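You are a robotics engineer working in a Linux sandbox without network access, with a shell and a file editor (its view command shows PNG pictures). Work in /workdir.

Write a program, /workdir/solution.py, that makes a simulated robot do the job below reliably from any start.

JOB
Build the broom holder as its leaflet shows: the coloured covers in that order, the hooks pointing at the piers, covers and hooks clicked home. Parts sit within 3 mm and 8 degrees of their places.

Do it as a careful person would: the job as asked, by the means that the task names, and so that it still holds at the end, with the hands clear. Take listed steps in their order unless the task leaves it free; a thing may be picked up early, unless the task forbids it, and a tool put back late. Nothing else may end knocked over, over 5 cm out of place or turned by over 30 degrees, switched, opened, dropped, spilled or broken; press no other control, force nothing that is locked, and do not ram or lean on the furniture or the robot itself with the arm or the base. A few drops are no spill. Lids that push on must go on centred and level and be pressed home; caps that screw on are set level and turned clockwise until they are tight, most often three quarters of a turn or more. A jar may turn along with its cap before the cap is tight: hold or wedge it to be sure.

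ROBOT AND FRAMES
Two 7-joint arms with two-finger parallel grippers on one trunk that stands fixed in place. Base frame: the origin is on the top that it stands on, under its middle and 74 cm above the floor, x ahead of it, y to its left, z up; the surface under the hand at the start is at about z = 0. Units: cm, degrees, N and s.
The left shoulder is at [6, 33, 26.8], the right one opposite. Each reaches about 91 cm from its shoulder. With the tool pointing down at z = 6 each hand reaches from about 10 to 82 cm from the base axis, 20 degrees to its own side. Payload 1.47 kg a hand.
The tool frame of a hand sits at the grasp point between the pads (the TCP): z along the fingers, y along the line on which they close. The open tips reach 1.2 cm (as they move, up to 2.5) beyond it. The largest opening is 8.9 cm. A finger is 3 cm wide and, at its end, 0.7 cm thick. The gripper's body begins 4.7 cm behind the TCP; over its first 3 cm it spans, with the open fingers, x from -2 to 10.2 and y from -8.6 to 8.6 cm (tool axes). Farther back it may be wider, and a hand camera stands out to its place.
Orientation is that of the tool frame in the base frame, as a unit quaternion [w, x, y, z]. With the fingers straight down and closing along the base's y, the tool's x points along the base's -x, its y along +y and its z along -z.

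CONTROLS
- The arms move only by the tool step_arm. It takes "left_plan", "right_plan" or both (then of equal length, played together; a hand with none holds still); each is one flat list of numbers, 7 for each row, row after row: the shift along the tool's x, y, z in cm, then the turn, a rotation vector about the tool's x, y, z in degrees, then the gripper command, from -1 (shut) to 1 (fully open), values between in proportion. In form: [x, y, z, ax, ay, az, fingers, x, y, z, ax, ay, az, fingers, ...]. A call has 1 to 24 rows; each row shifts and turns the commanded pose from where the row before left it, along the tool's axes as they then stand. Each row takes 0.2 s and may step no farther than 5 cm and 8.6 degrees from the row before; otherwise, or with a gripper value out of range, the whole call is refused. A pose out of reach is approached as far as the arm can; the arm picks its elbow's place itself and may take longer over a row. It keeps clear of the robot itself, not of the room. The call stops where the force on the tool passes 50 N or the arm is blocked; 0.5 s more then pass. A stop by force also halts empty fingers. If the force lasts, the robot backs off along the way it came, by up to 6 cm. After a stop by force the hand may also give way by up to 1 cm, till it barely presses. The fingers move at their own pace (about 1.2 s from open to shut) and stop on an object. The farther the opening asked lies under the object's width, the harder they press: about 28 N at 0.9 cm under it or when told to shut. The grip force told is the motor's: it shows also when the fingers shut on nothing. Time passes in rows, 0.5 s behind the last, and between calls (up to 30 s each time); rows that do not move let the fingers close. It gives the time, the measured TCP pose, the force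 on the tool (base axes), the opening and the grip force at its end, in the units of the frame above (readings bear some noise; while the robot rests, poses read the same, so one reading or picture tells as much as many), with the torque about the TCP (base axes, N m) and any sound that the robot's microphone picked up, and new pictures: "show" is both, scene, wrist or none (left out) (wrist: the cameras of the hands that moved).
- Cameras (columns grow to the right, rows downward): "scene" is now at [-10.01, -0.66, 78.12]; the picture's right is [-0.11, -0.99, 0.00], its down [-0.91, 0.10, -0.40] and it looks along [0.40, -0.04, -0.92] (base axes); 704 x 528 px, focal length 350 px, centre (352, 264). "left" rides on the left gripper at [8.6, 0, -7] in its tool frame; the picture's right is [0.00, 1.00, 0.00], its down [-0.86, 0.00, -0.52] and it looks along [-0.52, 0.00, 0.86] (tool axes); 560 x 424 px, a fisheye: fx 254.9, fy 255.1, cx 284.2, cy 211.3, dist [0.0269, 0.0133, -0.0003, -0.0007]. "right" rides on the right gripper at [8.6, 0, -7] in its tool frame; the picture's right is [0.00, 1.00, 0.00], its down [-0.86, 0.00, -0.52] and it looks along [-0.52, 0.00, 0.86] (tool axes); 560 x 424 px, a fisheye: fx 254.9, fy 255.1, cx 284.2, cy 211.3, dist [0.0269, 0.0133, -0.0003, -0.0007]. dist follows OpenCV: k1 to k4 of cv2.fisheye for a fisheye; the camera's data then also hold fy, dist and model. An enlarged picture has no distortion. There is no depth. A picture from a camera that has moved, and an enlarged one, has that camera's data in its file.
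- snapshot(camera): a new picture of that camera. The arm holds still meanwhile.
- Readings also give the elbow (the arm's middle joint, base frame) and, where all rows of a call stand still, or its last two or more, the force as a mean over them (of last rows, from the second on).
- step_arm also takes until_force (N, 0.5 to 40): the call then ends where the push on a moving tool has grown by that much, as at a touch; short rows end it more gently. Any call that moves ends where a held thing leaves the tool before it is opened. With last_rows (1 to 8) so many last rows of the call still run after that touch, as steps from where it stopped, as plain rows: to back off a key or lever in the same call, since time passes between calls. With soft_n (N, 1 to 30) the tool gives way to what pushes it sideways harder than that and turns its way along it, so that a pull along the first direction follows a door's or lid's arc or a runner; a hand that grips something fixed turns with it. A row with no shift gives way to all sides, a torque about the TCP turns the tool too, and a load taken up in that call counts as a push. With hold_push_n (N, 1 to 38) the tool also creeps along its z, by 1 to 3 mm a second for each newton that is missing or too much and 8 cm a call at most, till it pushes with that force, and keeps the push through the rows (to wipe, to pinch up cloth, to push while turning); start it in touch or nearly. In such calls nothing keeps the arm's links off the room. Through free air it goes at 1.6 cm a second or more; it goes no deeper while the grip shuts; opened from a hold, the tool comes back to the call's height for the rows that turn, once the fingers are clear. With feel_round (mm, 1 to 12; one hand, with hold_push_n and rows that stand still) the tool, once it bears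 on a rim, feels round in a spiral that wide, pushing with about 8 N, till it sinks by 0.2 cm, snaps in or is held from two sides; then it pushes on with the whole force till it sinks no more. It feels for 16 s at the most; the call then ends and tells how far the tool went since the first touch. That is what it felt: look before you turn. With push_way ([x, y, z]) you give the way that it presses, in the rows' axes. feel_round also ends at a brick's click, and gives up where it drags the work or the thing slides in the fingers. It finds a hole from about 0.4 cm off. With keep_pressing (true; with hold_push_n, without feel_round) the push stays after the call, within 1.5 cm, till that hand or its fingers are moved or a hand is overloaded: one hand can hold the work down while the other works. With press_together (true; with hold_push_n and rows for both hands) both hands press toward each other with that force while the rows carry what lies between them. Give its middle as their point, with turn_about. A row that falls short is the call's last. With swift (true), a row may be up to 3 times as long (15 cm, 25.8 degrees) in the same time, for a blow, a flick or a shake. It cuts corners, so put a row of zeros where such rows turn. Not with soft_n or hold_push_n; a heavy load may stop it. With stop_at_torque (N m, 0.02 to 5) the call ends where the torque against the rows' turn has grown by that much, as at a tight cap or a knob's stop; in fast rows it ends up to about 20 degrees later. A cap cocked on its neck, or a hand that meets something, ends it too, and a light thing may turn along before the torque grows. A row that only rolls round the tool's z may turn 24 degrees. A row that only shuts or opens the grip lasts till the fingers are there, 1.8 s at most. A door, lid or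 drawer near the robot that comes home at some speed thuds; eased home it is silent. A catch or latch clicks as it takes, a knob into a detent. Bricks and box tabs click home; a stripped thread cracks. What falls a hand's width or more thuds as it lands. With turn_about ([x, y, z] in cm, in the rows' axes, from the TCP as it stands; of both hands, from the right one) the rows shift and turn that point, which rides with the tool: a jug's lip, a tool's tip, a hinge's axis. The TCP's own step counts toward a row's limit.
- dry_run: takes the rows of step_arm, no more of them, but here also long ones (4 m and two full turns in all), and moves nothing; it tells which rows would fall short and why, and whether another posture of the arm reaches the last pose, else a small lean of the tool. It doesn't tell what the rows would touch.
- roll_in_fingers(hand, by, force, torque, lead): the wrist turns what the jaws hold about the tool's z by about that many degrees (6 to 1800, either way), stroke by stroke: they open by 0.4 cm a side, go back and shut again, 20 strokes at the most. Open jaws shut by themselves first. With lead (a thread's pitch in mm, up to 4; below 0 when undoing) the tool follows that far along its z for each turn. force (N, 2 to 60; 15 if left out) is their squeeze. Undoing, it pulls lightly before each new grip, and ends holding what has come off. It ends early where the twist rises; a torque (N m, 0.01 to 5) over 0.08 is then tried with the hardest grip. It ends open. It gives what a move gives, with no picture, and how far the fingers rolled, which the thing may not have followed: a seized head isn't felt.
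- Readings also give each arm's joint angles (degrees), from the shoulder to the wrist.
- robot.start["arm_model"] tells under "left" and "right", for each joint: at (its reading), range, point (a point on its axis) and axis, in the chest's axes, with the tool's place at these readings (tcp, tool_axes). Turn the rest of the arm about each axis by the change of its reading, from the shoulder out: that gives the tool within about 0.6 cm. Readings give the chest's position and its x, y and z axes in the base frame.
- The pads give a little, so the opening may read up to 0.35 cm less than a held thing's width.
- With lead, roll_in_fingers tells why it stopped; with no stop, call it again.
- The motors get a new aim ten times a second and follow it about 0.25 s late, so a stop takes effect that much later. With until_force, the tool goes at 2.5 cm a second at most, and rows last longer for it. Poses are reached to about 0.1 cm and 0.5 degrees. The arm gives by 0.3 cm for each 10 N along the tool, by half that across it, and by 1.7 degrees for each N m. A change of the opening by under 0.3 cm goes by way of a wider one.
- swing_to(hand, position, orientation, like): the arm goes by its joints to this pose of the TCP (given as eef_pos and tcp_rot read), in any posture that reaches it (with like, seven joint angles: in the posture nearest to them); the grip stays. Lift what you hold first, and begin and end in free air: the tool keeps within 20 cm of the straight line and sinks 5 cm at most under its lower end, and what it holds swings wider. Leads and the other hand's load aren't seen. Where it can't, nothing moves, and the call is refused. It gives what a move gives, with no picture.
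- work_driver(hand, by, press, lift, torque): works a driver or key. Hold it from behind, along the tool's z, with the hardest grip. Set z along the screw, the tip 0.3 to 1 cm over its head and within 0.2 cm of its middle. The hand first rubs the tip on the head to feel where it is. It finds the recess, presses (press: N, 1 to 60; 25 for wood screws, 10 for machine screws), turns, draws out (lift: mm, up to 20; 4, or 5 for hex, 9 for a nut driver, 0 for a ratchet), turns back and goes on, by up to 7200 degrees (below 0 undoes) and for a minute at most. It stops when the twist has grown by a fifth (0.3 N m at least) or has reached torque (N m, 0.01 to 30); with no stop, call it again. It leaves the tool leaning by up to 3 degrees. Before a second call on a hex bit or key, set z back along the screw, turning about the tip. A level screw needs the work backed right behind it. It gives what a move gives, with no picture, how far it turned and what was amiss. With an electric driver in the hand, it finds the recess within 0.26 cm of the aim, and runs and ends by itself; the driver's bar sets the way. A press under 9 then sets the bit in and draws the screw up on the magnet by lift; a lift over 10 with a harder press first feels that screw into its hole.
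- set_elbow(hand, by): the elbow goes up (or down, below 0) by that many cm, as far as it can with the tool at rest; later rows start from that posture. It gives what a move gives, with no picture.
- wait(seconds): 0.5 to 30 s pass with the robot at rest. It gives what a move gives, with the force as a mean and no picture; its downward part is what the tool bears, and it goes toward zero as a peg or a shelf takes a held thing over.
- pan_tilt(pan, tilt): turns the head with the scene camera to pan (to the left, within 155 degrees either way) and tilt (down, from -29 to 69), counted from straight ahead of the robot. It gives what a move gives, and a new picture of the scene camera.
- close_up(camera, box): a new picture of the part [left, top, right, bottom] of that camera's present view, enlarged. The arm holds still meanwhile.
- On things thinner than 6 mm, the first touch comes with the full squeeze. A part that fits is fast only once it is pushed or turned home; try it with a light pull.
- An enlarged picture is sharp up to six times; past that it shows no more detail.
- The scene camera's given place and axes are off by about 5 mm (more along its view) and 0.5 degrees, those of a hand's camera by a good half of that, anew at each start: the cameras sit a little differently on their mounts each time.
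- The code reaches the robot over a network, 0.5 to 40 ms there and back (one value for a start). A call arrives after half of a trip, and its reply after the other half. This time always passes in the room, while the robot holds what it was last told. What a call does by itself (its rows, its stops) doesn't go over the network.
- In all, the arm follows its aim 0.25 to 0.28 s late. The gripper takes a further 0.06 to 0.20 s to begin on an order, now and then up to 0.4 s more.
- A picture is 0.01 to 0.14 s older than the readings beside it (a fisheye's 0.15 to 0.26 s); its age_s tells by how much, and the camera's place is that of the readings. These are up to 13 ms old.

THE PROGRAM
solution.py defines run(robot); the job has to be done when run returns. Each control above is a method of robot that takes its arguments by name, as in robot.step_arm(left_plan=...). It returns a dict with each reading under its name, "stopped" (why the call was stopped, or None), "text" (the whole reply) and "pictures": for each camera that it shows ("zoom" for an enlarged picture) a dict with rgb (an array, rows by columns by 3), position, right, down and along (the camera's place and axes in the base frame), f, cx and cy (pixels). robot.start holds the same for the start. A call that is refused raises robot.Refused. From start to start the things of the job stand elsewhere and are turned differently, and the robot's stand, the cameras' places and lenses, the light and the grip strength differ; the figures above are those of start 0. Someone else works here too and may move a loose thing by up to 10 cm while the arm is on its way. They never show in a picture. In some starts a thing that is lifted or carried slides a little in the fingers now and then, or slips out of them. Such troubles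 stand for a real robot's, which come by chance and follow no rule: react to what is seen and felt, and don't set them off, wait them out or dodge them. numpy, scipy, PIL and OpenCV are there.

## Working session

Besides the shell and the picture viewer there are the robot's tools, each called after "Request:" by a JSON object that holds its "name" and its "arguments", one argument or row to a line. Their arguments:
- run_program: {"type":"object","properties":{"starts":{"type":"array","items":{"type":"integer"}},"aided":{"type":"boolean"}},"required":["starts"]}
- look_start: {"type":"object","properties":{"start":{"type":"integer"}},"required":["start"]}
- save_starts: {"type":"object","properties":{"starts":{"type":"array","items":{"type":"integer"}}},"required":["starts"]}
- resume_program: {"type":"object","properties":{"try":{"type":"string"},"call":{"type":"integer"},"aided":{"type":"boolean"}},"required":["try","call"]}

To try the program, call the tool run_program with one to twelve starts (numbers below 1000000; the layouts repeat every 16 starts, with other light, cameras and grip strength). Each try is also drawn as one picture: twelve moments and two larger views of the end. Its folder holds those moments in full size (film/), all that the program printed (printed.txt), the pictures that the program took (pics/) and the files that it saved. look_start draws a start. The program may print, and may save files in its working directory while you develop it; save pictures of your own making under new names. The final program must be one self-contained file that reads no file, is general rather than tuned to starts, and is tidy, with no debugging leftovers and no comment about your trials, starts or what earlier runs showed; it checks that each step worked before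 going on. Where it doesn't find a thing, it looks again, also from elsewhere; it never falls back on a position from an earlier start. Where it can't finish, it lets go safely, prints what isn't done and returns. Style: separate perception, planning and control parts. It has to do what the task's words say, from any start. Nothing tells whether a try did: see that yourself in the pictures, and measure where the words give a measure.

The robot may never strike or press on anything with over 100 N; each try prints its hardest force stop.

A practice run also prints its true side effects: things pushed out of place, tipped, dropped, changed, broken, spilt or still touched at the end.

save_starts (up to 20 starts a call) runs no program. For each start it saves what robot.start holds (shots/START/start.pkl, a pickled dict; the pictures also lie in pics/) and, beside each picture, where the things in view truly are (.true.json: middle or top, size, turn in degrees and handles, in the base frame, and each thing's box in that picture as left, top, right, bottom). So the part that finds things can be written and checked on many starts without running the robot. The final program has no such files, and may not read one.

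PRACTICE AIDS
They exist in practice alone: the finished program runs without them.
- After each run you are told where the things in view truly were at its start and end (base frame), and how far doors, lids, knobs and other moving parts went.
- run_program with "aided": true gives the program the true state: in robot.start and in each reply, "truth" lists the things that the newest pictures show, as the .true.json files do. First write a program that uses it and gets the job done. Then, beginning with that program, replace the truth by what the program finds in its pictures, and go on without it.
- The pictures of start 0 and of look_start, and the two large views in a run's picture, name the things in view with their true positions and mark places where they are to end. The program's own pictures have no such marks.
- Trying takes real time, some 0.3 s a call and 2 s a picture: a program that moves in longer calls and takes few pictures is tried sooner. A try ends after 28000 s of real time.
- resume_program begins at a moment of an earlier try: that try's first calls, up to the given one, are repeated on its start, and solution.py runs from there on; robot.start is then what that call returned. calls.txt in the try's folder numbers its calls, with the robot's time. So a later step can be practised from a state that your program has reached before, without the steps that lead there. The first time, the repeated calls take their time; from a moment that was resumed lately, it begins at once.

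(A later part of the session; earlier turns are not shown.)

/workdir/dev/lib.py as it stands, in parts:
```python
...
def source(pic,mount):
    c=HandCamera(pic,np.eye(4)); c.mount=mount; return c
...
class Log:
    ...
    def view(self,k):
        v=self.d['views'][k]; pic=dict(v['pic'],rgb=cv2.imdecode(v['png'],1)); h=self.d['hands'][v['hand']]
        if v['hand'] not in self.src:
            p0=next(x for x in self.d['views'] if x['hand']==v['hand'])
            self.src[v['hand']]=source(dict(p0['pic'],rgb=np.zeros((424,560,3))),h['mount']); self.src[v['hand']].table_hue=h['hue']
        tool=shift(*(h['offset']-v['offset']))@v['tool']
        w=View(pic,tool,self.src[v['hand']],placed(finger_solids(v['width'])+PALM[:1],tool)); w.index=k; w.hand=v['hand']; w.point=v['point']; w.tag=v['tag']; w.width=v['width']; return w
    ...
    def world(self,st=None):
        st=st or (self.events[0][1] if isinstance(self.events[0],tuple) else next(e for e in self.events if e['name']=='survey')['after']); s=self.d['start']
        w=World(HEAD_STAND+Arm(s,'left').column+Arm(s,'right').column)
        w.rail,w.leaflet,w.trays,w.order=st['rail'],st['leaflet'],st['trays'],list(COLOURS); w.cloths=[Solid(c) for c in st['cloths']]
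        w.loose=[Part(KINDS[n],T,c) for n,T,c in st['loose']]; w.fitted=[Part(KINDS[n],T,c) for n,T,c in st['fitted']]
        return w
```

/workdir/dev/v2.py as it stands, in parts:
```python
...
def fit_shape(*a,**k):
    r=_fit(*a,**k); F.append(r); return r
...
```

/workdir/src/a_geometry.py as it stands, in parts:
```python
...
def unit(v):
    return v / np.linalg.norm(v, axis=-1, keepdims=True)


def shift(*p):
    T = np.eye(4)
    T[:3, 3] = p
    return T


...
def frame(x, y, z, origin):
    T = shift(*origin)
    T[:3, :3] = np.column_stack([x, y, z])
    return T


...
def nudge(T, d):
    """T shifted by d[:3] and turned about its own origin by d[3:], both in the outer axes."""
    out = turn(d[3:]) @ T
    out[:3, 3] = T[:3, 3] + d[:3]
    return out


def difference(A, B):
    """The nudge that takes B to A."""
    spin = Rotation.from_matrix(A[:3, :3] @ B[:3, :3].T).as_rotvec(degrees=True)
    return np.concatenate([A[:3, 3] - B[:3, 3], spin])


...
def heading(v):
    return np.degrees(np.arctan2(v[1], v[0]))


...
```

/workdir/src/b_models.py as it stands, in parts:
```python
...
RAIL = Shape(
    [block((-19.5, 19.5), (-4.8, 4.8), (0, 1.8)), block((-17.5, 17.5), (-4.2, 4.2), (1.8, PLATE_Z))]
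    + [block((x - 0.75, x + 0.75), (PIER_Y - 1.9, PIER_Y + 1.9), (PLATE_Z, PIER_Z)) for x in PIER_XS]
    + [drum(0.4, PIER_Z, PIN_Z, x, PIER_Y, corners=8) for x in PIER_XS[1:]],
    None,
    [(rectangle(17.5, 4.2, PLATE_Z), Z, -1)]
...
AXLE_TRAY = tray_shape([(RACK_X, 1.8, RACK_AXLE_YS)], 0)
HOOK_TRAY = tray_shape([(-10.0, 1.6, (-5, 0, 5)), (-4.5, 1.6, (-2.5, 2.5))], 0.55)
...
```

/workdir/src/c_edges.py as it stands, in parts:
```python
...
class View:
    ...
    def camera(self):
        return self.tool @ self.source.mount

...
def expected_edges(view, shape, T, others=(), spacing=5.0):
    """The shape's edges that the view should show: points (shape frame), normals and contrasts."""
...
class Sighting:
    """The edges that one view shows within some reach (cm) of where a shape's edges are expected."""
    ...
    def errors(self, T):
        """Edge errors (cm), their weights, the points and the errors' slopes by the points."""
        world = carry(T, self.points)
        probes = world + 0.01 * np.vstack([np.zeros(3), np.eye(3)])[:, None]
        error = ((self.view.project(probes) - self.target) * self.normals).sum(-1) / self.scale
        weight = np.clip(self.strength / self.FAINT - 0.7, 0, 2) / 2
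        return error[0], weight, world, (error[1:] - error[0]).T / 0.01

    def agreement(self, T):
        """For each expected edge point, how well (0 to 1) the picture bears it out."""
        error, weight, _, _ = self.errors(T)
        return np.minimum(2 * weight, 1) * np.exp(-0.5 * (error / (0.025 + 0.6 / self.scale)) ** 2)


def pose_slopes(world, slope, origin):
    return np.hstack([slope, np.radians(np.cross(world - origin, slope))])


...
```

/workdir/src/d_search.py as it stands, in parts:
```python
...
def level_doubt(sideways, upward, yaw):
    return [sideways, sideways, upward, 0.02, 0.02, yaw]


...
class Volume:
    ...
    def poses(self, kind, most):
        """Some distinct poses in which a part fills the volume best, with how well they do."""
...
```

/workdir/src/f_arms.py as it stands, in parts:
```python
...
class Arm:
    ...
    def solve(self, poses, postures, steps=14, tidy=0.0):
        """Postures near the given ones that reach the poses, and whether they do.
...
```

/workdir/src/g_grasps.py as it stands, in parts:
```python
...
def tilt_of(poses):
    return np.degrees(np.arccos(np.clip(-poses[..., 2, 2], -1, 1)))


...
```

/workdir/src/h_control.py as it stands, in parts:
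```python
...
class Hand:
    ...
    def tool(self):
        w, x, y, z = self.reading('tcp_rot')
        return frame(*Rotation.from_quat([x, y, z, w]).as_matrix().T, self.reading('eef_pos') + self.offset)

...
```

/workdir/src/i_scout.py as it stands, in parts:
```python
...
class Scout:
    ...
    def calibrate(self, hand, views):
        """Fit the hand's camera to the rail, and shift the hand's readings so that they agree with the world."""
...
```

```bash
cd /workdir && cat > dev/c2.py <<'EOF'
exec(open('/workdir/dev/lib.py').read())
L=Log(sys.argv[1]); w=L.world()
vs=[L.view(k) for k in range(22,66)]
vs=[v for v in vs if v.hand=='right']
T0=w.trays[1]; print(T0[:3,3],heading(T0[:3,0]))
others=[s for p in w.loose for s in p.solids]
for v in vs[:24]:
    T,s=fit_shape([v],HOOK_TRAY,T0,level_doubt(0.3,0.005,0.05),(0.3,0.2,0.1),others)
    n=len(expected_edges(v,HOOK_TRAY,T0,others)[0])
    print(v.index,v.camera[:3,3].round(0),'head %.0f tilt %.0f'%(heading(v.tool[:3,0]),tilt_of(v.tool)),n,difference(T,T0)[[0,1,5]].round(2),round(s,2))
src=vs[0].source; m0=src.mount.copy()
T,s=calibrate(vs,HOOK_TRAY,T0,[T0]*len(vs))
print(difference(T,T0),s,difference(src.mount,m0))
EOF
timeout 300 python3 dev/c2.py start108
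```

```text
[ 37.837 -31.424  -0.001] 0.0959601137649567
22 [ 32. -22.  18.] head 60 tilt 15 217 [-0.09  0.06 -0.  ] 0.8
23 [ 37. -39.  18.] head -30 tilt 15 241 [ 0.    0.15 -0.  ] 0.83
24 [ 26. -45.  18.] head -90 tilt 15 302 [0.07 0.1  0.  ] 0.65
25 [ 17. -24.  18.] head 135 tilt 15 343 [-0.03 -0.05 -0.  ] 0.71
26 [ 18. -31.  22.] head -120 tilt 30 3 [ 0.08  0.   -0.  ] 0.12
27 [ 23. -43.  18.] head -60 tilt 15 0 [0. 0. 0.] 0.0
28 [ 29. -29.  18.] head 15 tilt 15 0 [0. 0. 0.] 0.0
29 [ 23. -21.  18.] head 60 tilt 15 0 [0. 0. 0.] 0.0
30 [ 42. -27.  17.] head 60 tilt 15 120 [-0.08  0.05  0.  ] 0.8
31 [ 47. -44.  17.] head -30 tilt 15 294 [-0.02  0.07  0.  ] 0.87
32 [ 30. -49.  18.] head -120 tilt 15 167 [0.03 0.02 0.  ] 0.76
33 [ 29. -34.  20.] head 150 tilt 0 128 [-0.09 -0.08  0.  ] 0.63
34 [ 26. -19.  21.] head 150 tilt 0 200 [-0.03 -0.04 -0.  ] 0.65
35 [ 44. -17.  18.] head 30 tilt 15 292 [-0.02  0.03  0.  ] 0.86
36 [ 39. -34.  18.] head -60 tilt 15 138 [ 0.1   0.06 -0.  ] 0.73
37 [ 30. -36.  18.] head -105 tilt 15 164 [ 0.06 -0.02 -0.  ] 0.64
38 [ 27. -20.  18.] head 15 tilt 15 0 [0. 0. 0.] 0.0
39 [ 15. -10.  18.] head 90 tilt 15 0 [0. 0. 0.] 0.0
40 [ 15. -31.  20.] head -90 tilt 0 0 [0. 0. 0.] 0.0
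41 [  7. -23.  20.] head 180 tilt 0 0 [0. 0. 0.] 0.0
42 [ 29. -44.  20.] head -165 tilt 0 23 [0. 0. 0.] 0.81
43 [ 46. -50.  17.] head -45 tilt 15 123 [-0.01  0.09  0.  ] 0.81
44 [ 46. -32.  17.] head 45 tilt 15 8 [ 0.   -0.08  0.  ] 0.32
45 [ 33. -29.  17.] head 105 tilt 15 7 [-0.    0.02  0.  ] 0.27
[ 0.011  0.032  0.106 -0.002 -0.001 -0.015] 0.7272147181398121 [ 0.024  0.143 -0.218  0.109  0.092  0.246]
```

```bash
cd /workdir && cat > dev/c3.py <<'EOF'
exec(open('/workdir/dev/lib.py').read())
def bundle(views,shapes,poses,zdoubt,sig=lambda v,s:1.0):
    src=views[0].source; n=len(shapes); poses=list(poses)
    stiff=np.diag(1/np.square([0.5]*3+[0.7]*3+[5,5,zdoubt,0.02,0.02,10]*n)); guess=list(poses); given=src.mount
    for reach in (0.4,0.25,0.12,0.06,0.06):
        S=[(k,Sighting(v,shapes[k],poses[k],reach)) for v in views for k in range(n)]
        S=[(k,s) for k,s in S if len(s.points)]
        for _ in range(4):
            H=stiff.copy(); g=stiff@np.concatenate([difference(src.mount,given)]+[difference(T,G) for T,G in zip(poses,guess)])
            for k,s in S:
                e,w,world,slope=s.errors(poses[k]); axes,eye=s.view.tool[:3,:3],s.view.camera[:3,3]
                bc=-pose_slopes(world,slope,eye); J=np.zeros((len(e),6+6*n))
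                J[:,:3],J[:,3:6]=bc[:,:3]@axes,bc[:,3:]@axes; J[:,6+6*k:12+6*k]=pose_slopes(world,slope,poses[k][:3,3])
                w=w/(1+(e/(0.3*reach))**2)**2/(0.05+0.5*reach)**2*sig(s.view,s)
                H+=J.T@(w[:,None]*J); g+=J.T@(w*e)
            st=-np.linalg.solve(H,g); src.mount=nudge(src.mount,st[:6]); poses=[nudge(T,st[6+6*k:12+6*k]) for k,T in enumerate(poses)]
    return poses,np.concatenate([s.agreement(poses[k]) for k,s in S]).mean()
def spread(vs,shape,T0):
    d=[]
    for v in vs:
        if len(expected_edges(v,shape,T0)[0])>100:
            T,s=fit_shape([v],shape,T0,level_doubt(0.3,0.005,0.05),(0.3,0.2,0.1))
            if s>0.55: d.append(difference(T,T0)[:2])
    return len(d),np.mean(d,0).round(3) if d else 0,np.std(d,0).round(3) if d else 0
NOM=frame([0,1,0],unit(np.array([-0.8554,0,-0.518])),unit(np.array([-0.518,0,0.8554])),[8.6,0,-7])
if __name__=='__main__':
  L=Log(sys.argv[1]); w=L.world()
  n=next(k for k,v in enumerate(L.d['views']) if v['tag'].startswith('confirm')) if sys.argv[1]=='start108' else min(len(L.d['views']),60)
  for hand in ('left','right'):
    vs=[L.view(k) for k in range(n) if L.d['views'][k]['hand']==hand]
    for v in vs: v.tool=shift(*-L.d['hands'][hand]['offset'])@v.tool
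    m0=vs[0].source.mount.copy(); shapes=[RAIL,AXLE_TRAY,HOOK_TRAY]; P=[shift(0,0,-T[2,3])@T for T in [w.rail]+w.trays]
    for name,sel,z in (('all z free',vs,0.5),('all z fixed',vs,0.001),('close z free',vs[6:],0.5),('close z fixed',vs[6:],0.001),('wide z fixed',vs[:6],0.001),('15 z fixed',vs[:15],0.001),('15 close z fixed',vs[6:15],0.001)):
        vs[0].source.mount=m0.copy()
        Q,s=bundle(sel,shapes,P,z)
        print(hand,name,len(sel),'mount',difference(vs[0].source.mount,NOM).round(2),'share %.2f'%s,'rail',Q[0][:3,3].round(2),'z',[round(T[2,3],2) for T in Q[1:]],'rail',*spread(vs[6:],RAIL,Q[0])[::2],'tray',*spread(vs[6:],HOOK_TRAY,Q[2])[::2],'wide',*spread(vs[:6],RAIL,Q[0])[1:])
EOF
timeout 550 python3 dev/c3.py start108; python3 - <<'EOF'
import json,glob
for t in json.load(open('/workdir/shots/12/pics/000_scene.true.json'))['things'][:20]:
    if 'rail' in t['name'] or 'tray' in t['name']: print(t)
EOF
```

```text
left all z free 11 mount [-0.11  0.21 -0.03 -0.18  0.16 -0.42] share 0.73 rail [26.33  1.18  0.12] z [np.float64(0.01), np.float64(0.05)] rail 5 [0.014 0.034] tray 2 [0.037 0.075] wide [0.049 0.068] [0.042 0.031]
left all z fixed 11 mount [-0.05  0.2   0.03 -0.17  0.1  -0.44] share 0.73 rail [26.31  1.17  0.  ] z [np.float64(-0.0), np.float64(-0.0)] rail 5 [0.008 0.03 ] tray 2 [0.036 0.097] wide [0.04  0.053] [0.055 0.02 ]
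left close z free 5 mount [-0.14  0.19 -0.19 -0.32  0.16 -0.3 ] share 0.80 rail [26.33  1.14  0.32] z [np.float64(-0.09), np.float64(0.38)] rail 5 [0.013 0.042] tray 2 [0.    0.015] wide [-0.023  0.135] [0.034 0.056]
left close z fixed 5 mount [-0.12  0.14  0.1  -0.32  0.24 -0.44] share 0.78 rail [26.33  1.19  0.  ] z [np.float64(0.0), np.float64(0.0)] rail 5 [0.013 0.038] tray 2 [0.004 0.017] wide [0.021 0.04 ] [0.08  0.021]
left wide z fixed 6 mount [-0.08  0.18  0.01 -0.19  0.12 -0.42] share 0.72 rail [26.31  1.25  0.  ] z [np.float64(-0.0), np.float64(-0.0)] rail 5 [0.025 0.049] tray 2 [0.048 0.089] wide [ 0.007 -0.002] [0.021 0.022]
left 15 z fixed 11 mount [-0.05  0.2   0.03 -0.17  0.1  -0.44] share 0.73 rail [26.31  1.17  0.  ] z [np.float64(-0.0), np.float64(-0.0)] rail 5 [0.008 0.03 ] tray 2 [0.036 0.097] wide [0.04  0.053] [0.055 0.02 ]
left 15 close z fixed 5 mount [-0.12  0.14  0.1  -0.32  0.24 -0.44] share 0.78 rail [26.33  1.19  0.  ] z [np.float64(0.0), np.float64(0.0)] rail 5 [0.013 0.038] tray 2 [0.004 0.017] wide [0.021 0.04 ] [0.08  0.021]
right all z free 55 mount [ 0.04  0.37  0.21 -0.2  -0.   -0.24] share 0.73 rail [26.33  1.16 -0.01] z [np.float64(0.07), np.float64(0.01)] rail 5 [0.041 0.012] tray 19 [0.036 0.036] wide [ 0.009 -0.004] [0.024 0.051]
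right all z fixed 55 mount [ 0.04  0.37  0.22 -0.19 -0.01 -0.22] share 0.74 rail [26.31  1.17 -0.  ] z [np.float64(0.0), np.float64(-0.0)] rail 5 [0.037 0.011] tray 19 [0.035 0.037] wide [ 0.03  -0.013] [0.03  0.051]
right close z free 49 mount [-0.01  0.4   0.24 -0.17  0.12 -0.15] share 0.74 rail [26.29  1.16 -0.03] z [np.float64(-0.19), np.float64(-0.04)] rail 5 [0.031 0.022] tray 20 [0.032 0.032] wide [ 0.053 -0.004] [0.044 0.039]
right close z fixed 49 mount [-0.01  0.39  0.2  -0.2   0.1  -0.11] share 0.74 rail [26.31  1.16  0.  ] z [np.float64(0.0), np.float64(-0.0)] rail 5 [0.033 0.014] tray 20 [0.036 0.032] wide [ 0.058 -0.005] [0.045 0.041]
right wide z fixed 6 mount [ 0.01  0.39  0.16 -0.17  0.1  -0.26] share 0.75 rail [26.3   1.14  0.  ] z [np.float64(0.0), np.float64(-0.0)] rail 5 [0.047 0.006] tray 20 [0.028 0.038] wide [0.024 0.009] [0.033 0.045]
right 15 z fixed 15 mount [ 0.02  0.34  0.21 -0.22  0.02 -0.29] share 0.75 rail [26.32  1.15 -0.  ] z [np.float64(0.0), np.float64(-0.0)] rail 5 [0.033 0.01 ] tray 19 [0.033 0.039] wide [ 0.011 -0.012] [0.029 0.049]
right 15 close z fixed 9 mount [ 0.01  0.38  0.24 -0.16  0.01 -0.21] share 0.76 rail [26.31  1.14 -0.  ] z [np.float64(-0.0), np.float64(-0.0)] rail 5 [0.026 0.014] tray 19 [0.031 0.039] wide [ 0.035 -0.002] [0.029 0.059]
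{'name': 'holder rail', 'centre': [26.3, 1.1, 3.5], 'size': [39.0, 9.6, 6.9], 'yaw': 73.0, 'tilt': 0, 'foot_top_z': [0.0, 6.9], 'box': [342, 194, 508, 359]}
```

```bash
cd /workdir && sed -i 's/,.z.,\[round(T\[2,3\],2) for T in Q\[1:\]\]//' dev/c3.py && (timeout 280 python3 dev/c3.py start96 | grep -v "15 close\|close z free" & timeout 280 python3 dev/c3.py start115 | grep -v "15 close\|close z free" > /tmp/o115; wait; cat /tmp/o115); python3 - <<'EOF'
import json,glob
for k in (0,3):
  for t in json.load(open(f'/workdir/shots/{k}/pics/000_scene.true.json'))['things'][:20]:
    if 'rail' in t['name'] or 'tray' in t['name']: print(t)
EOF
```

```text
left all z free 11 mount [ 0.1   0.   -0.24  0.04  0.13 -0.03] share 0.72 rail [27.22 -5.19  0.03] rail 5 [0.013 0.021] tray 1 [0. 0.] wide [-0.014  0.026] [0.028 0.061]
left all z fixed 11 mount [ 0.16  0.01 -0.24  0.1   0.02 -0.09] share 0.71 rail [27.22 -5.19  0.  ] rail 5 [0.021 0.027] tray 1 [0. 0.] wide [-0.008  0.02 ] [0.012 0.043]
left close z fixed 5 mount [ 0.07  0.04 -0.24  0.03  0.2   0.14] share 0.81 rail [27.21 -5.18  0.  ] rail 5 [0.008 0.032] tray 1 [0. 0.] wide [-0.008  0.034] [0.045 0.051]
left wide z fixed 6 mount [ 0.19  0.1  -0.31  0.17  0.01  0.01] share 0.70 rail [27.16 -5.18  0.  ] rail 5 [0.031 0.038] tray 1 [0. 0.] wide [-0.009  0.009] [0.012 0.019]
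left 15 z fixed 11 mount [ 0.16  0.01 -0.24  0.1   0.02 -0.09] share 0.71 rail [27.22 -5.19  0.  ] rail 5 [0.021 0.027] tray 1 [0. 0.] wide [-0.008  0.02 ] [0.012 0.043]
right all z free 35 mount [ 0.1   0.12  0.19 -0.05 -0.33 -0.09] share 0.72 rail [27.22 -5.21  0.04] rail 5 [0.009 0.018] tray 18 [0.022 0.036] wide [-0.007 -0.027] [0.015 0.028]
right all z fixed 35 mount [ 0.11  0.14  0.15 -0.02 -0.32 -0.05] share 0.72 rail [27.22 -5.21  0.  ] rail 5 [0.014 0.02 ] tray 18 [0.023 0.033] wide [-0.024 -0.016] [0.027 0.02 ]
right close z fixed 29 mount [ 0.09  0.17  0.13  0.05 -0.24 -0.04] share 0.72 rail [27.22 -5.2   0.  ] rail 5 [0.01  0.016] tray 18 [0.024 0.033] wide [-0.03  -0.015] [0.018 0.02 ]
right wide z fixed 6 mount [ 0.06  0.12  0.07  0.01 -0.22 -0.12] share 0.72 rail [27.2  -5.22  0.  ] rail 5 [0.054 0.013] tray 18 [0.037 0.055] wide [-0.004 -0.012] [0.042 0.024]
right 15 z fixed 15 mount [ 0.12  0.11  0.17 -0.07 -0.34 -0.08] share 0.73 rail [27.22 -5.21  0.  ] rail 5 [0.016 0.016] tray 18 [0.024 0.035] wide [-0.018 -0.022] [0.022 0.018]
left all z free 11 mount [-0.01  0.04  0.18  0.11  0.36 -0.22] share 0.75 rail [27.66  6.1   0.04] rail 5 [0.02  0.034] tray 1 [0. 0.] wide [0.04  0.031] [0.053 0.021]
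left all z fixed 11 mount [-0.07  0.01  0.19  0.11  0.41 -0.25] share 0.74 rail [27.7   6.09 -0.  ] rail 5 [0.026 0.032] tray 1 [0. 0.] wide [0.019 0.041] [0.044 0.024]
left close z fixed 5 mount [ 0.05  0.03  0.26  0.19  0.29 -0.13] share 0.83 rail [27.66  6.02  0.  ] rail 5 [0.022 0.02 ] tray 1 [0. 0.] wide [0.069 0.102] [0.053 0.09 ]
left wide z fixed 6 mount [-0.08  0.02  0.14  0.12  0.43 -0.31] share 0.73 rail [27.71  6.1  -0.  ] rail 5 [0.034 0.037] tray 1 [0. 0.] wide [0.    0.016] [0.039 0.029]
left 15 z fixed 11 mount [-0.07  0.01  0.19  0.11  0.41 -0.25] share 0.74 rail [27.7   6.09 -0.  ] rail 5 [0.026 0.032] tray 1 [0. 0.] wide [0.019 0.041] [0.044 0.024]
right all z free 27 mount [ 0.03  0.04 -0.13  0.    0.11  0.17] share 0.79 rail [27.71  6.06 -0.05] rail 5 [0.027 0.012] tray 7 [0.018 0.023] wide [-0.012 -0.036] [0.036 0.033]
right all z fixed 27 mount [ 0.01  0.03 -0.2  -0.01  0.16  0.19] share 0.78 rail [27.73  6.06  0.  ] rail 5 [0.036 0.012] tray 7 [0.02  0.023] wide [-0.026 -0.033] [0.024 0.03 ]
right close z fixed 21 mount [-0.01  0.01 -0.18 -0.05  0.18  0.12] share 0.80 rail [27.73  6.06 -0.  ] rail 5 [0.031 0.011] tray 7 [0.016 0.025] wide [-0.058 -0.077] [0.036 0.041]
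right wide z fixed 6 mount [ 0.01  0.06 -0.21  0.02  0.17  0.21] share 0.77 rail [27.72  6.04  0.  ] rail 5 [0.036 0.009] tray 7 [0.013 0.018] wide [-0.01  -0.007] [0.021 0.031]
right 15 z fixed 15 mount [ 0.02  0.04 -0.2  -0.01  0.16  0.18] share 0.80 rail [27.73  6.06 -0.  ] rail 5 [0.036 0.012] tray 7 [0.018 0.021] wide [-0.025 -0.034] [0.024 0.027]
{'name': 'holder rail', 'centre': [27.2, -5.2, 3.5], 'size': [39.0, 9.6, 6.9], 'yaw': -91.0, 'tilt': 0, 'foot_top_z': [0.0, 6.9], 'box': [277, 223, 438, 275]}
{'name': 'holder rail', 'centre': [27.7, 6.1, 3.5], 'size': [39.0, 9.6, 6.9], 'yaw': 143.0, 'tilt': 0, 'foot_top_z': [0.0, 6.9], 'box': [280, 242, 476, 378]}
```

```bash
cd /workdir && grep -n "no travel\|REFUSED" runs/010_start108/trace.txt | cut -c1-260 | awk 'NR<=14' ; grep -c REFUSED runs/010_start108/trace.txt; grep REFUSED runs/010_start108/trace.txt | sed 's/.*\] //' | cut -c1-200 | sort | uniq -c | sort -rn | head; grep -n "inspect#" runs/010_start108/trace.txt | cut -c1-120 | sed -n 12,50p
```

```text
169:[1099 c485 v118]  REFUSED swing_to left [ 17.6 -26.6  13. ] it found no way there; nothing moved
170:[1099 c485 v118]  REFUSED swing_to left [ 17.1 -23.9  19.2] it found no way there; nothing moved
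171:[1103 c486 v118]  REFUSED swing_to left [ 17.6 -26.6  13. ] it found no way there; nothing moved
172:[1103 c486 v118]    no travel left [ 17.58 -26.6   12.73]
263:[2233 c939 v239]     no travel right [ -6.41 -32.2   13.72]
264:[2251 c948 v241]     no travel right [ -4.92 -26.57  12.32]
265:[2251 c948 v241]     no travel right [ -6.42 -27.08  12.32]
266:[2251 c948 v241]     no travel right [ -3.35 -26.47  12.32]
267:[2257 c951 v242]     no travel right [ -5.42 -30.41  13.72]
268:[2257 c951 v242]     no travel right [ -5.91 -30.91  13.72]
269:[2257 c951 v242]     no travel right [ -6.24 -31.52  13.72]
270:[2258 c951 v242]     no travel right [ -6.41 -32.2   13.72]
278:[2382 c1035 v268]     no travel right [ -4.91 -28.41  14.14]
279:[2382 c1035 v268]     no travel right [ -4.42 -27.91  14.14]
14
     14 it found no way there; nothing moved
186:[1293 c537 v124]   inspect#152 [ 18.   -63.     2.25] black -> hook@[ 18.3 -63.2   2.3][1.0] best 0.52
203:[1381 c574 v133]   inspect#168 [ 36.77 -37.79   1.58] black -> [] best 0.49
209:[1514 c626 v149]   inspect#171 [ 25.75 -32.75   2.21] black -> [] best 0.49
210:[1542 c639 v153]   inspect#172 [ 35.5  -37.25   1.91] black -> [] best 0.57
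211:[1567 c651 v157]   inspect#173 [ 32.75 -23.75   2.33] black -> hook@[ 32.6 -23.6   2.7][1.0] best 0.55
212:[1593 c663 v161]   inspect#174 [ 37.5  -39.     1.89] black -> [] best 0.57
213:[1620 c675 v165]   inspect#175 [ 34.   -41.75   1.92] black -> [] best 0.31
214:[1642 c687 v169]   inspect#176 [ 26.75 -41.5    1.79] black -> [] best 0.00
215:[1667 c699 v173]   inspect#177 [ 36.75 -41.5    1.67] black -> [] best 0.29
216:[1688 c711 v177]   inspect#178 [ 31.25 -41.5    1.84] black -> [] best 0.21
217:[1716 c723 v181]   inspect#179 [ 39.5  -41.5    1.46] black -> [] best 0.31
218:[1750 c737 v185]   inspect#180 [ 23.75 -34.5    2.02] black -> hook@[ 25.9 -32.3   2.7][1.0] best 0.53
219:[1782 c750 v189]   inspect#181 [ 31.25 -21.5    1.38] black -> [] best 0.35
220:[1812 c764 v193]   inspect#182 [38.75 45.    1.4 ] black -> [] best 0.00
248:[2060 c858 v217]   inspect#205 [ 35.5  -37.25   1.98] black -> [] best 0.57
249:[2084 c870 v221]   inspect#206 [ 37.75 -38.75   1.81] black -> hook@[ 36.1 -37.9   1.1][-0.05] best 0.60
260:[2163 c900 v227]   inspect#215 [ 45.   -34.5    2.65] black -> [] best 0.56
271:[2266 c956 v243]   inspect#218 [ -3.75 -32.5    2.54] black -> [] best 0.00
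272:[2290 c969 v247]   inspect#219 [ 44.75 -34.75   2.08] black -> [] best 0.52
273:[2308 c982 v251]   inspect#220 [ -4.   -63.     2.89] black -> [] best 0.00
274:[2323 c994 v255]   inspect#221 [ -4.   -72.75   2.68] black -> [] best 0.00
275:[2338 c1006 v259]   inspect#222 [ -4.   -66.5    2.81] black -> [] best 0.00
276:[2355 c1018 v263]   inspect#223 [ -4.   -70.     2.81] black -> [] best 0.00
277:[2377 c1032 v267]   inspect#224 [ -2.75 -35.     1.89] black -> [] best 0.00
316:[2400 c1042 v268]   inspect#225 [ -2.75 -30.     2.96] black -> [] best 0.00
317:[2424 c1055 v272]   inspect#226 [ 38.   -41.5    1.65] black -> [] best 0.24
318:[2444 c1067 v276]   inspect#227 [ 34.5  -41.5    1.62] black -> [] best 0.00
319:[2461 c1079 v280]   inspect#228 [ 40.75 -41.5    1.39] black -> [] best 0.00
320:[2479 c1091 v284]   inspect#229 [ 31.75 -41.5    1.54] black -> [] best 0.00
324:[2583 c1142 v300]   inspect#232 [ 44.75 -34.75   2.11] black -> [] best 0.52
325:[2602 c1154 v304]   inspect#233 [ 42.75 -41.5    1.61] black -> [] best 0.00
326:[2622 c1166 v308]   inspect#234 [ 39.25 -41.5    1.59] black -> [] best 0.00
327:[2641 c1178 v312]   inspect#235 [ 36.5  -41.5    1.63] black -> [] best 0.00
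328:[2662 c1190 v316]   inspect#236 [ 33.75 -41.5    1.54] black -> [] best 0.00
329:[2683 c1202 v320]   inspect#237 [ -4.   -62.25   2.53] black -> [] best 0.00
330:[2704 c1215 v324]   inspect#238 [ -4.  -55.5   2.3] black -> [] best 0.00
331:[2729 c1229 v328]   inspect#239 [ 31.   -41.5    1.54] black -> [] best 0.00
332:[2749 c1241 v332]   inspect#240 [ 45.5  -41.5    1.34] black -> [] best 0.00
333:[2771 c1254 v336]   inspect#241 [ 10.75 -39.5    2.36] black -> [] best 0.20
```

```bash
cd /workdir && sed -n '334,350p' runs/010_start108/trace.txt | cut -c1-200; grep -n "no travel" runs/010_start108/trace.txt | awk -F'no travel' '{print $2}' | cut -c1-40 | awk '{print $1}' | sort | uniq -c; grep -n "no travel right \[ *\(14\|22\|30\)\. " runs/010_start108/trace.txt | head -5; grep -n -A3 -B3 "c1256\|c125[5-9]" runs/010_start108/trace.txt | head -30 | cut -c1-160; sed -n '1150,1153p' runs/010_start108/calls.txt | cut -c1-400
```

```text
[2796 c1268 v340]   inspect#242 [ -4.   -52.25   2.51] black -> [] best 0.00
[2821 c1281 v344]   inspect#243 [  8.5  -41.     2.42] black -> [] best 0.19
[2821 c1281 v344]  survey#231 -> rail [26.1   1.31 -0.08] 73.4 ['red', 'yellow', 'green', 'blue'] {'axle': 0, 'roller': 0, 'cover': 0, 'hook': 0}
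[2821 c1281 v344] fit_one#244 hook
[2821 c1281 v344]  survey#245 
[2940 c1333 v360]   inspect#246 [ 44.75 -34.75   2.1 ] black -> [] best 0.52
[2960 c1345 v364]   inspect#247 [ 33.75 -41.75   1.91] black -> [] best 0.00
[2977 c1357 v368]   inspect#248 [ 31.   -41.5    1.82] black -> [] best 0.30
[2995 c1369 v372]   inspect#249 [ 27.   -41.5    1.73] black -> [] best 0.00
[3012 c1381 v376]   inspect#250 [ 36.5  -41.75   1.83] black -> [] best 0.29
[3037 c1394 v380]   inspect#251 [32.5  44.5   1.82] black -> [] best 0.00
[3061 c1407 v384]   inspect#252 [ 39.25 -41.5    1.53] black -> [] best 0.00
[3084 c1420 v388]   inspect#253 [ 23.75 -23.     2.04] black -> [] best 0.00
[3106 c1433 v392]   inspect#254 [ 27.   -38.25   2.37] black -> [] best 0.00
[3130 c1446 v396]   inspect#255 [ 10.5  -39.5    2.43] black -> [] best 0.22
[3130 c1446 v396]     no travel right [ -3.99 -28.77  13.47]
[3130 c1446 v396]     no travel right [ -4.16 -29.45  13.47]
     41 left
    487 right
445:[3668 c1703 v476]     no travel right [ 14. -72.  30.]
446:[3668 c1703 v476]     no travel right [ 22. -68.  30.]
447:[3669 c1703 v476]     no travel right [ 30. -62.  30.]
457:[3722 c1720 v480]    no travel right [ 14. -72.  30.]
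458:[3722 c1720 v480]    no travel right [ 22. -68.  30.]
1150 1856.8 s wait
1151 1856.8 s close_up
1152 1859.2 s swing_to
1153 1860.5 s wait
```

```bash
cd /workdir && sed -n '425,470p' runs/010_start108/trace.txt | cut -c1-150 | grep -v "no travel right \[ *-[0-9]" ; cat > dev/c4.py <<'EOF'
exec(open('/workdir/dev/lib.py').read())
L=Log('start108')
for k in range(468,480):
    v=L.d['views'][k]; print(k,v['hand'],v['tag'],v['tool'][:3,3].round(1),'head %.0f tilt %.0f'%(heading(v['tool'][:3,0]),tilt_of(v['tool'])),v['point'])
EOF
timeout 200 python3 dev/c4.py; grep -n "no travel right \[ *\(14\|22\|30\)\. " runs/010_start108/trace.txt | tail -2;  tail -22 runs/010_start108/trace.txt | cut -c1-170
```

```text
[3663 c1703 v476]     no travel right [ 42.29 -35.82  13.29]
[3664 c1703 v476]     no travel right [ 44.7  -35.27  13.6 ]
[3664 c1703 v476]     no travel right [ 42.09 -34.45  13.29]
[3664 c1703 v476]     no travel right [ 42.26 -33.77  13.29]
[3664 c1703 v476]     no travel right [ 44.84 -35.26  13.6 ]
[3665 c1703 v476]     no travel right [ 42.59 -33.16  13.29]
[3665 c1703 v476]     no travel right [ 42.29 -35.82  13.29]
[3665 c1703 v476]     no travel right [ 44.7  -35.27  13.6 ]
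[3665 c1703 v476]     no travel right [ 42.09 -34.45  13.29]
[3665 c1703 v476]     no travel right [ 42.26 -33.77  13.29]
[3666 c1703 v476]     no travel right [ 44.84 -35.26  13.6 ]
[3666 c1703 v476]     no travel right [ 42.59 -33.16  13.29]
[3666 c1703 v476]     no travel right [ 42.29 -35.82  13.29]
[3666 c1703 v476]     no travel right [ 44.7  -35.27  13.6 ]
[3667 c1703 v476]     no travel right [ 42.09 -34.45  13.29]
[3667 c1703 v476]     no travel right [ 42.26 -33.77  13.29]
[3667 c1703 v476]     no travel right [ 44.84 -35.26  13.6 ]
[3667 c1703 v476]     no travel right [ 42.59 -33.16  13.29]
[3667 c1703 v476]     no travel right [ 42.29 -35.82  13.29]
[3668 c1703 v476]     no travel right [ 44.7  -35.27  13.6 ]
[3668 c1703 v476]     no travel right [ 14. -72.  30.]
[3668 c1703 v476]     no travel right [ 22. -68.  30.]
[3669 c1703 v476]     no travel right [ 30. -62.  30.]
[3704 c1717 v480]   inspect#275 [ 44.75 -34.75   2.11] black -> hook@[ 45.  -34.7   2.7][1.0] best 0.57
[3704 c1717 v480]  survey#273 -> rail [26.14  1.27 -0.1 ] 73.4 ['red', 'yellow', 'green', 'blue'] {'axle': 0, 'roller': 0, 'cover': 0, 'hook': 1}
[3704 c1717 v480] fit_one#276 hook
[3714 c1720 v480]    no travel right [ 44.95 -34.48  12.34]
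[3715 c1720 v480]    no travel right [ 47.28 -34.52  12.62]
[3715 c1720 v480]    no travel right [ 42.28 -34.43  12.63]
[3719 c1720 v480]    no travel right [ 44.95 -34.48  12.34]
[3719 c1720 v480]    no travel right [ 47.28 -34.52  12.62]
[3721 c1720 v480]    no travel right [ 42.28 -34.43  12.63]
[3722 c1720 v480]    no travel right [ 14. -72.  30.]
[3722 c1720 v480]    no travel right [ 22. -68.  30.]
[3722 c1720 v480]    no travel right [ 30. -62.  30.]
[3733 c1722 v480]  REFUSED swing_to left [ 39.5 -34.4  13. ] it found no way there; nothing moved
[3733 c1722 v480]    no travel left [ 39.48 -34.37  12.74]
[3739 c1724 v480]    no travel right [ 39.48 -34.37  12.74]
[3739 c1724 v480]  approach#277 hook@[ 45.  -34.7   2.7]  -> 
[3740 c1724 v480]    no travel right [ 44.95 -34.48  12.34]
[3742 c1724 v480]    no travel right [ 42.59 -34.43  12.63]
[3743 c1724 v480]    no travel right [ 47.28 -34.52  12.62]
[3747 c1724 v480]    no travel right [ 45.15 -34.49  12.35]
[3748 c1724 v480]    no travel right [ 45.15 -34.49  12.35]
[3748 c1724 v480]    no travel right [ 44.95 -34.48  12.34]
[3749 c1724 v480]    no travel right [ 45.11 -36.5   12.61]
468 right survey273 [ 31.2 -31.8  26.5] head 0 tilt 13 None
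469 right survey273 [33.2 -9.  27.3] head 15 tilt 25 None
470 right survey273 [ 23.1 -28.7  25.4] head 140 tilt 13 None
471 right survey273 [24.3 -5.6 26.5] head 160 tilt 13 None
472 right inspect274 [ -6.1 -33.6  13.8] head -150 tilt 15 [ -4.    -32.      2.633]
473 right inspect274 [ -6.  -34.6  13.6] head 60 tilt 15 [ -4.    -32.      2.633]
474 right inspect274 [ -5.1 -29.5  13.8] head 105 tilt 15 [ -4.    -32.      2.633]
475 right inspect274 [ -6.7 -31.7  13.8] head 165 tilt 15 [ -4.    -32.      2.633]
476 left inspect275 [ 44.4 -32.2  12.8] head 90 tilt 15 [ 44.75  -34.75    2.114]
477 left inspect275 [ 42.3 -33.7  12.9] head 150 tilt 15 [ 44.75  -34.75    2.114]
478 left inspect275 [ 45.1 -31.6  12.7] head -90 tilt 15 [ 44.75  -34.75    2.114]
479 left inspect275 [ 41.8 -33.6  12.7] head -15 tilt 15 [ 44.75  -34.75    2.114]
902:[4696 c2124 v592]    no travel right [ 22. -68.  30.]
903:[4696 c2124 v592]    no travel right [ 30. -62.  30.]
[4691 c2124 v592]    no travel right [ 44.86 -34.63  12.34]
[4691 c2124 v592]    no travel right [ 47.2  -34.68  12.6 ]
[4691 c2124 v592]    no travel right [ 42.17 -34.57  12.63]
[4694 c2124 v592]    no travel right [ 44.86 -34.63  12.34]
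[4694 c2124 v592]    no travel right [ 47.2  -34.68  12.6 ]
[4695 c2124 v592]    no travel right [ 42.17 -34.57  12.63]
[4696 c2124 v592]    no travel right [ 14. -72.  30.]
[4696 c2124 v592]    no travel right [ 22. -68.  30.]
[4696 c2124 v592]    no travel right [ 30. -62.  30.]
[4708 c2129 v592]  approach#312 hook@[ 45.  -34.7   2.7]  -> left grip(w1.1 c0.51) at[ 43.97 -34.7    5.  ] tilt31
[4708 c2129 v592]  pick#313 hook@[ 45.  -34.7   2.7] left grip(w1.1 c0.51) at[ 43.97 -34.7    5.  ] tilt31
[4710 c2131 v593]   confirm#314 left hook@[ 45.  -34.7   2.7] -> d[-0.19  0.04 -0.06] share 0.78
[4719 c2135 v593]  insert#315 left
[4723 c2137 v593]   bring#316 left  -> T[33.68 15.74  2.02]
[4726 c2139 v594]   sight_rail#317 left -> d[-0.04 -0.08  0.07] share 0.67
[4728 c2140 v595]   sight_load#318 left -> d[-0.02 -0.01 -0.01  0.55 -0.05 -0.04] share 0.76 n1 w1.2 tilt30
[4735 c2142 v595]       touch step_arm 4.0 [34.29 15.53  7.07] F [0.2, -0.5, -1.0]
[4739 c2143 v595]       heard: snap
[4739 c2143 v595]       touch step_arm 7.0 [34.28 15.5   7.04] F [1.1, -0.5, 0.6]
[4739 c2143 v595]   push#319 left T[34.22 15.55  6.82] True -> 0.00
[4745 c2147 v596]   sits_home#320  hook@[16.  -2.7  4.4] -> True d[ 0.01 -0.03  0.02  0.42  0.27  0.05] share 0.81
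[4749 c2149 v596] END clicks 9 fitted 17 t 3599.9
```

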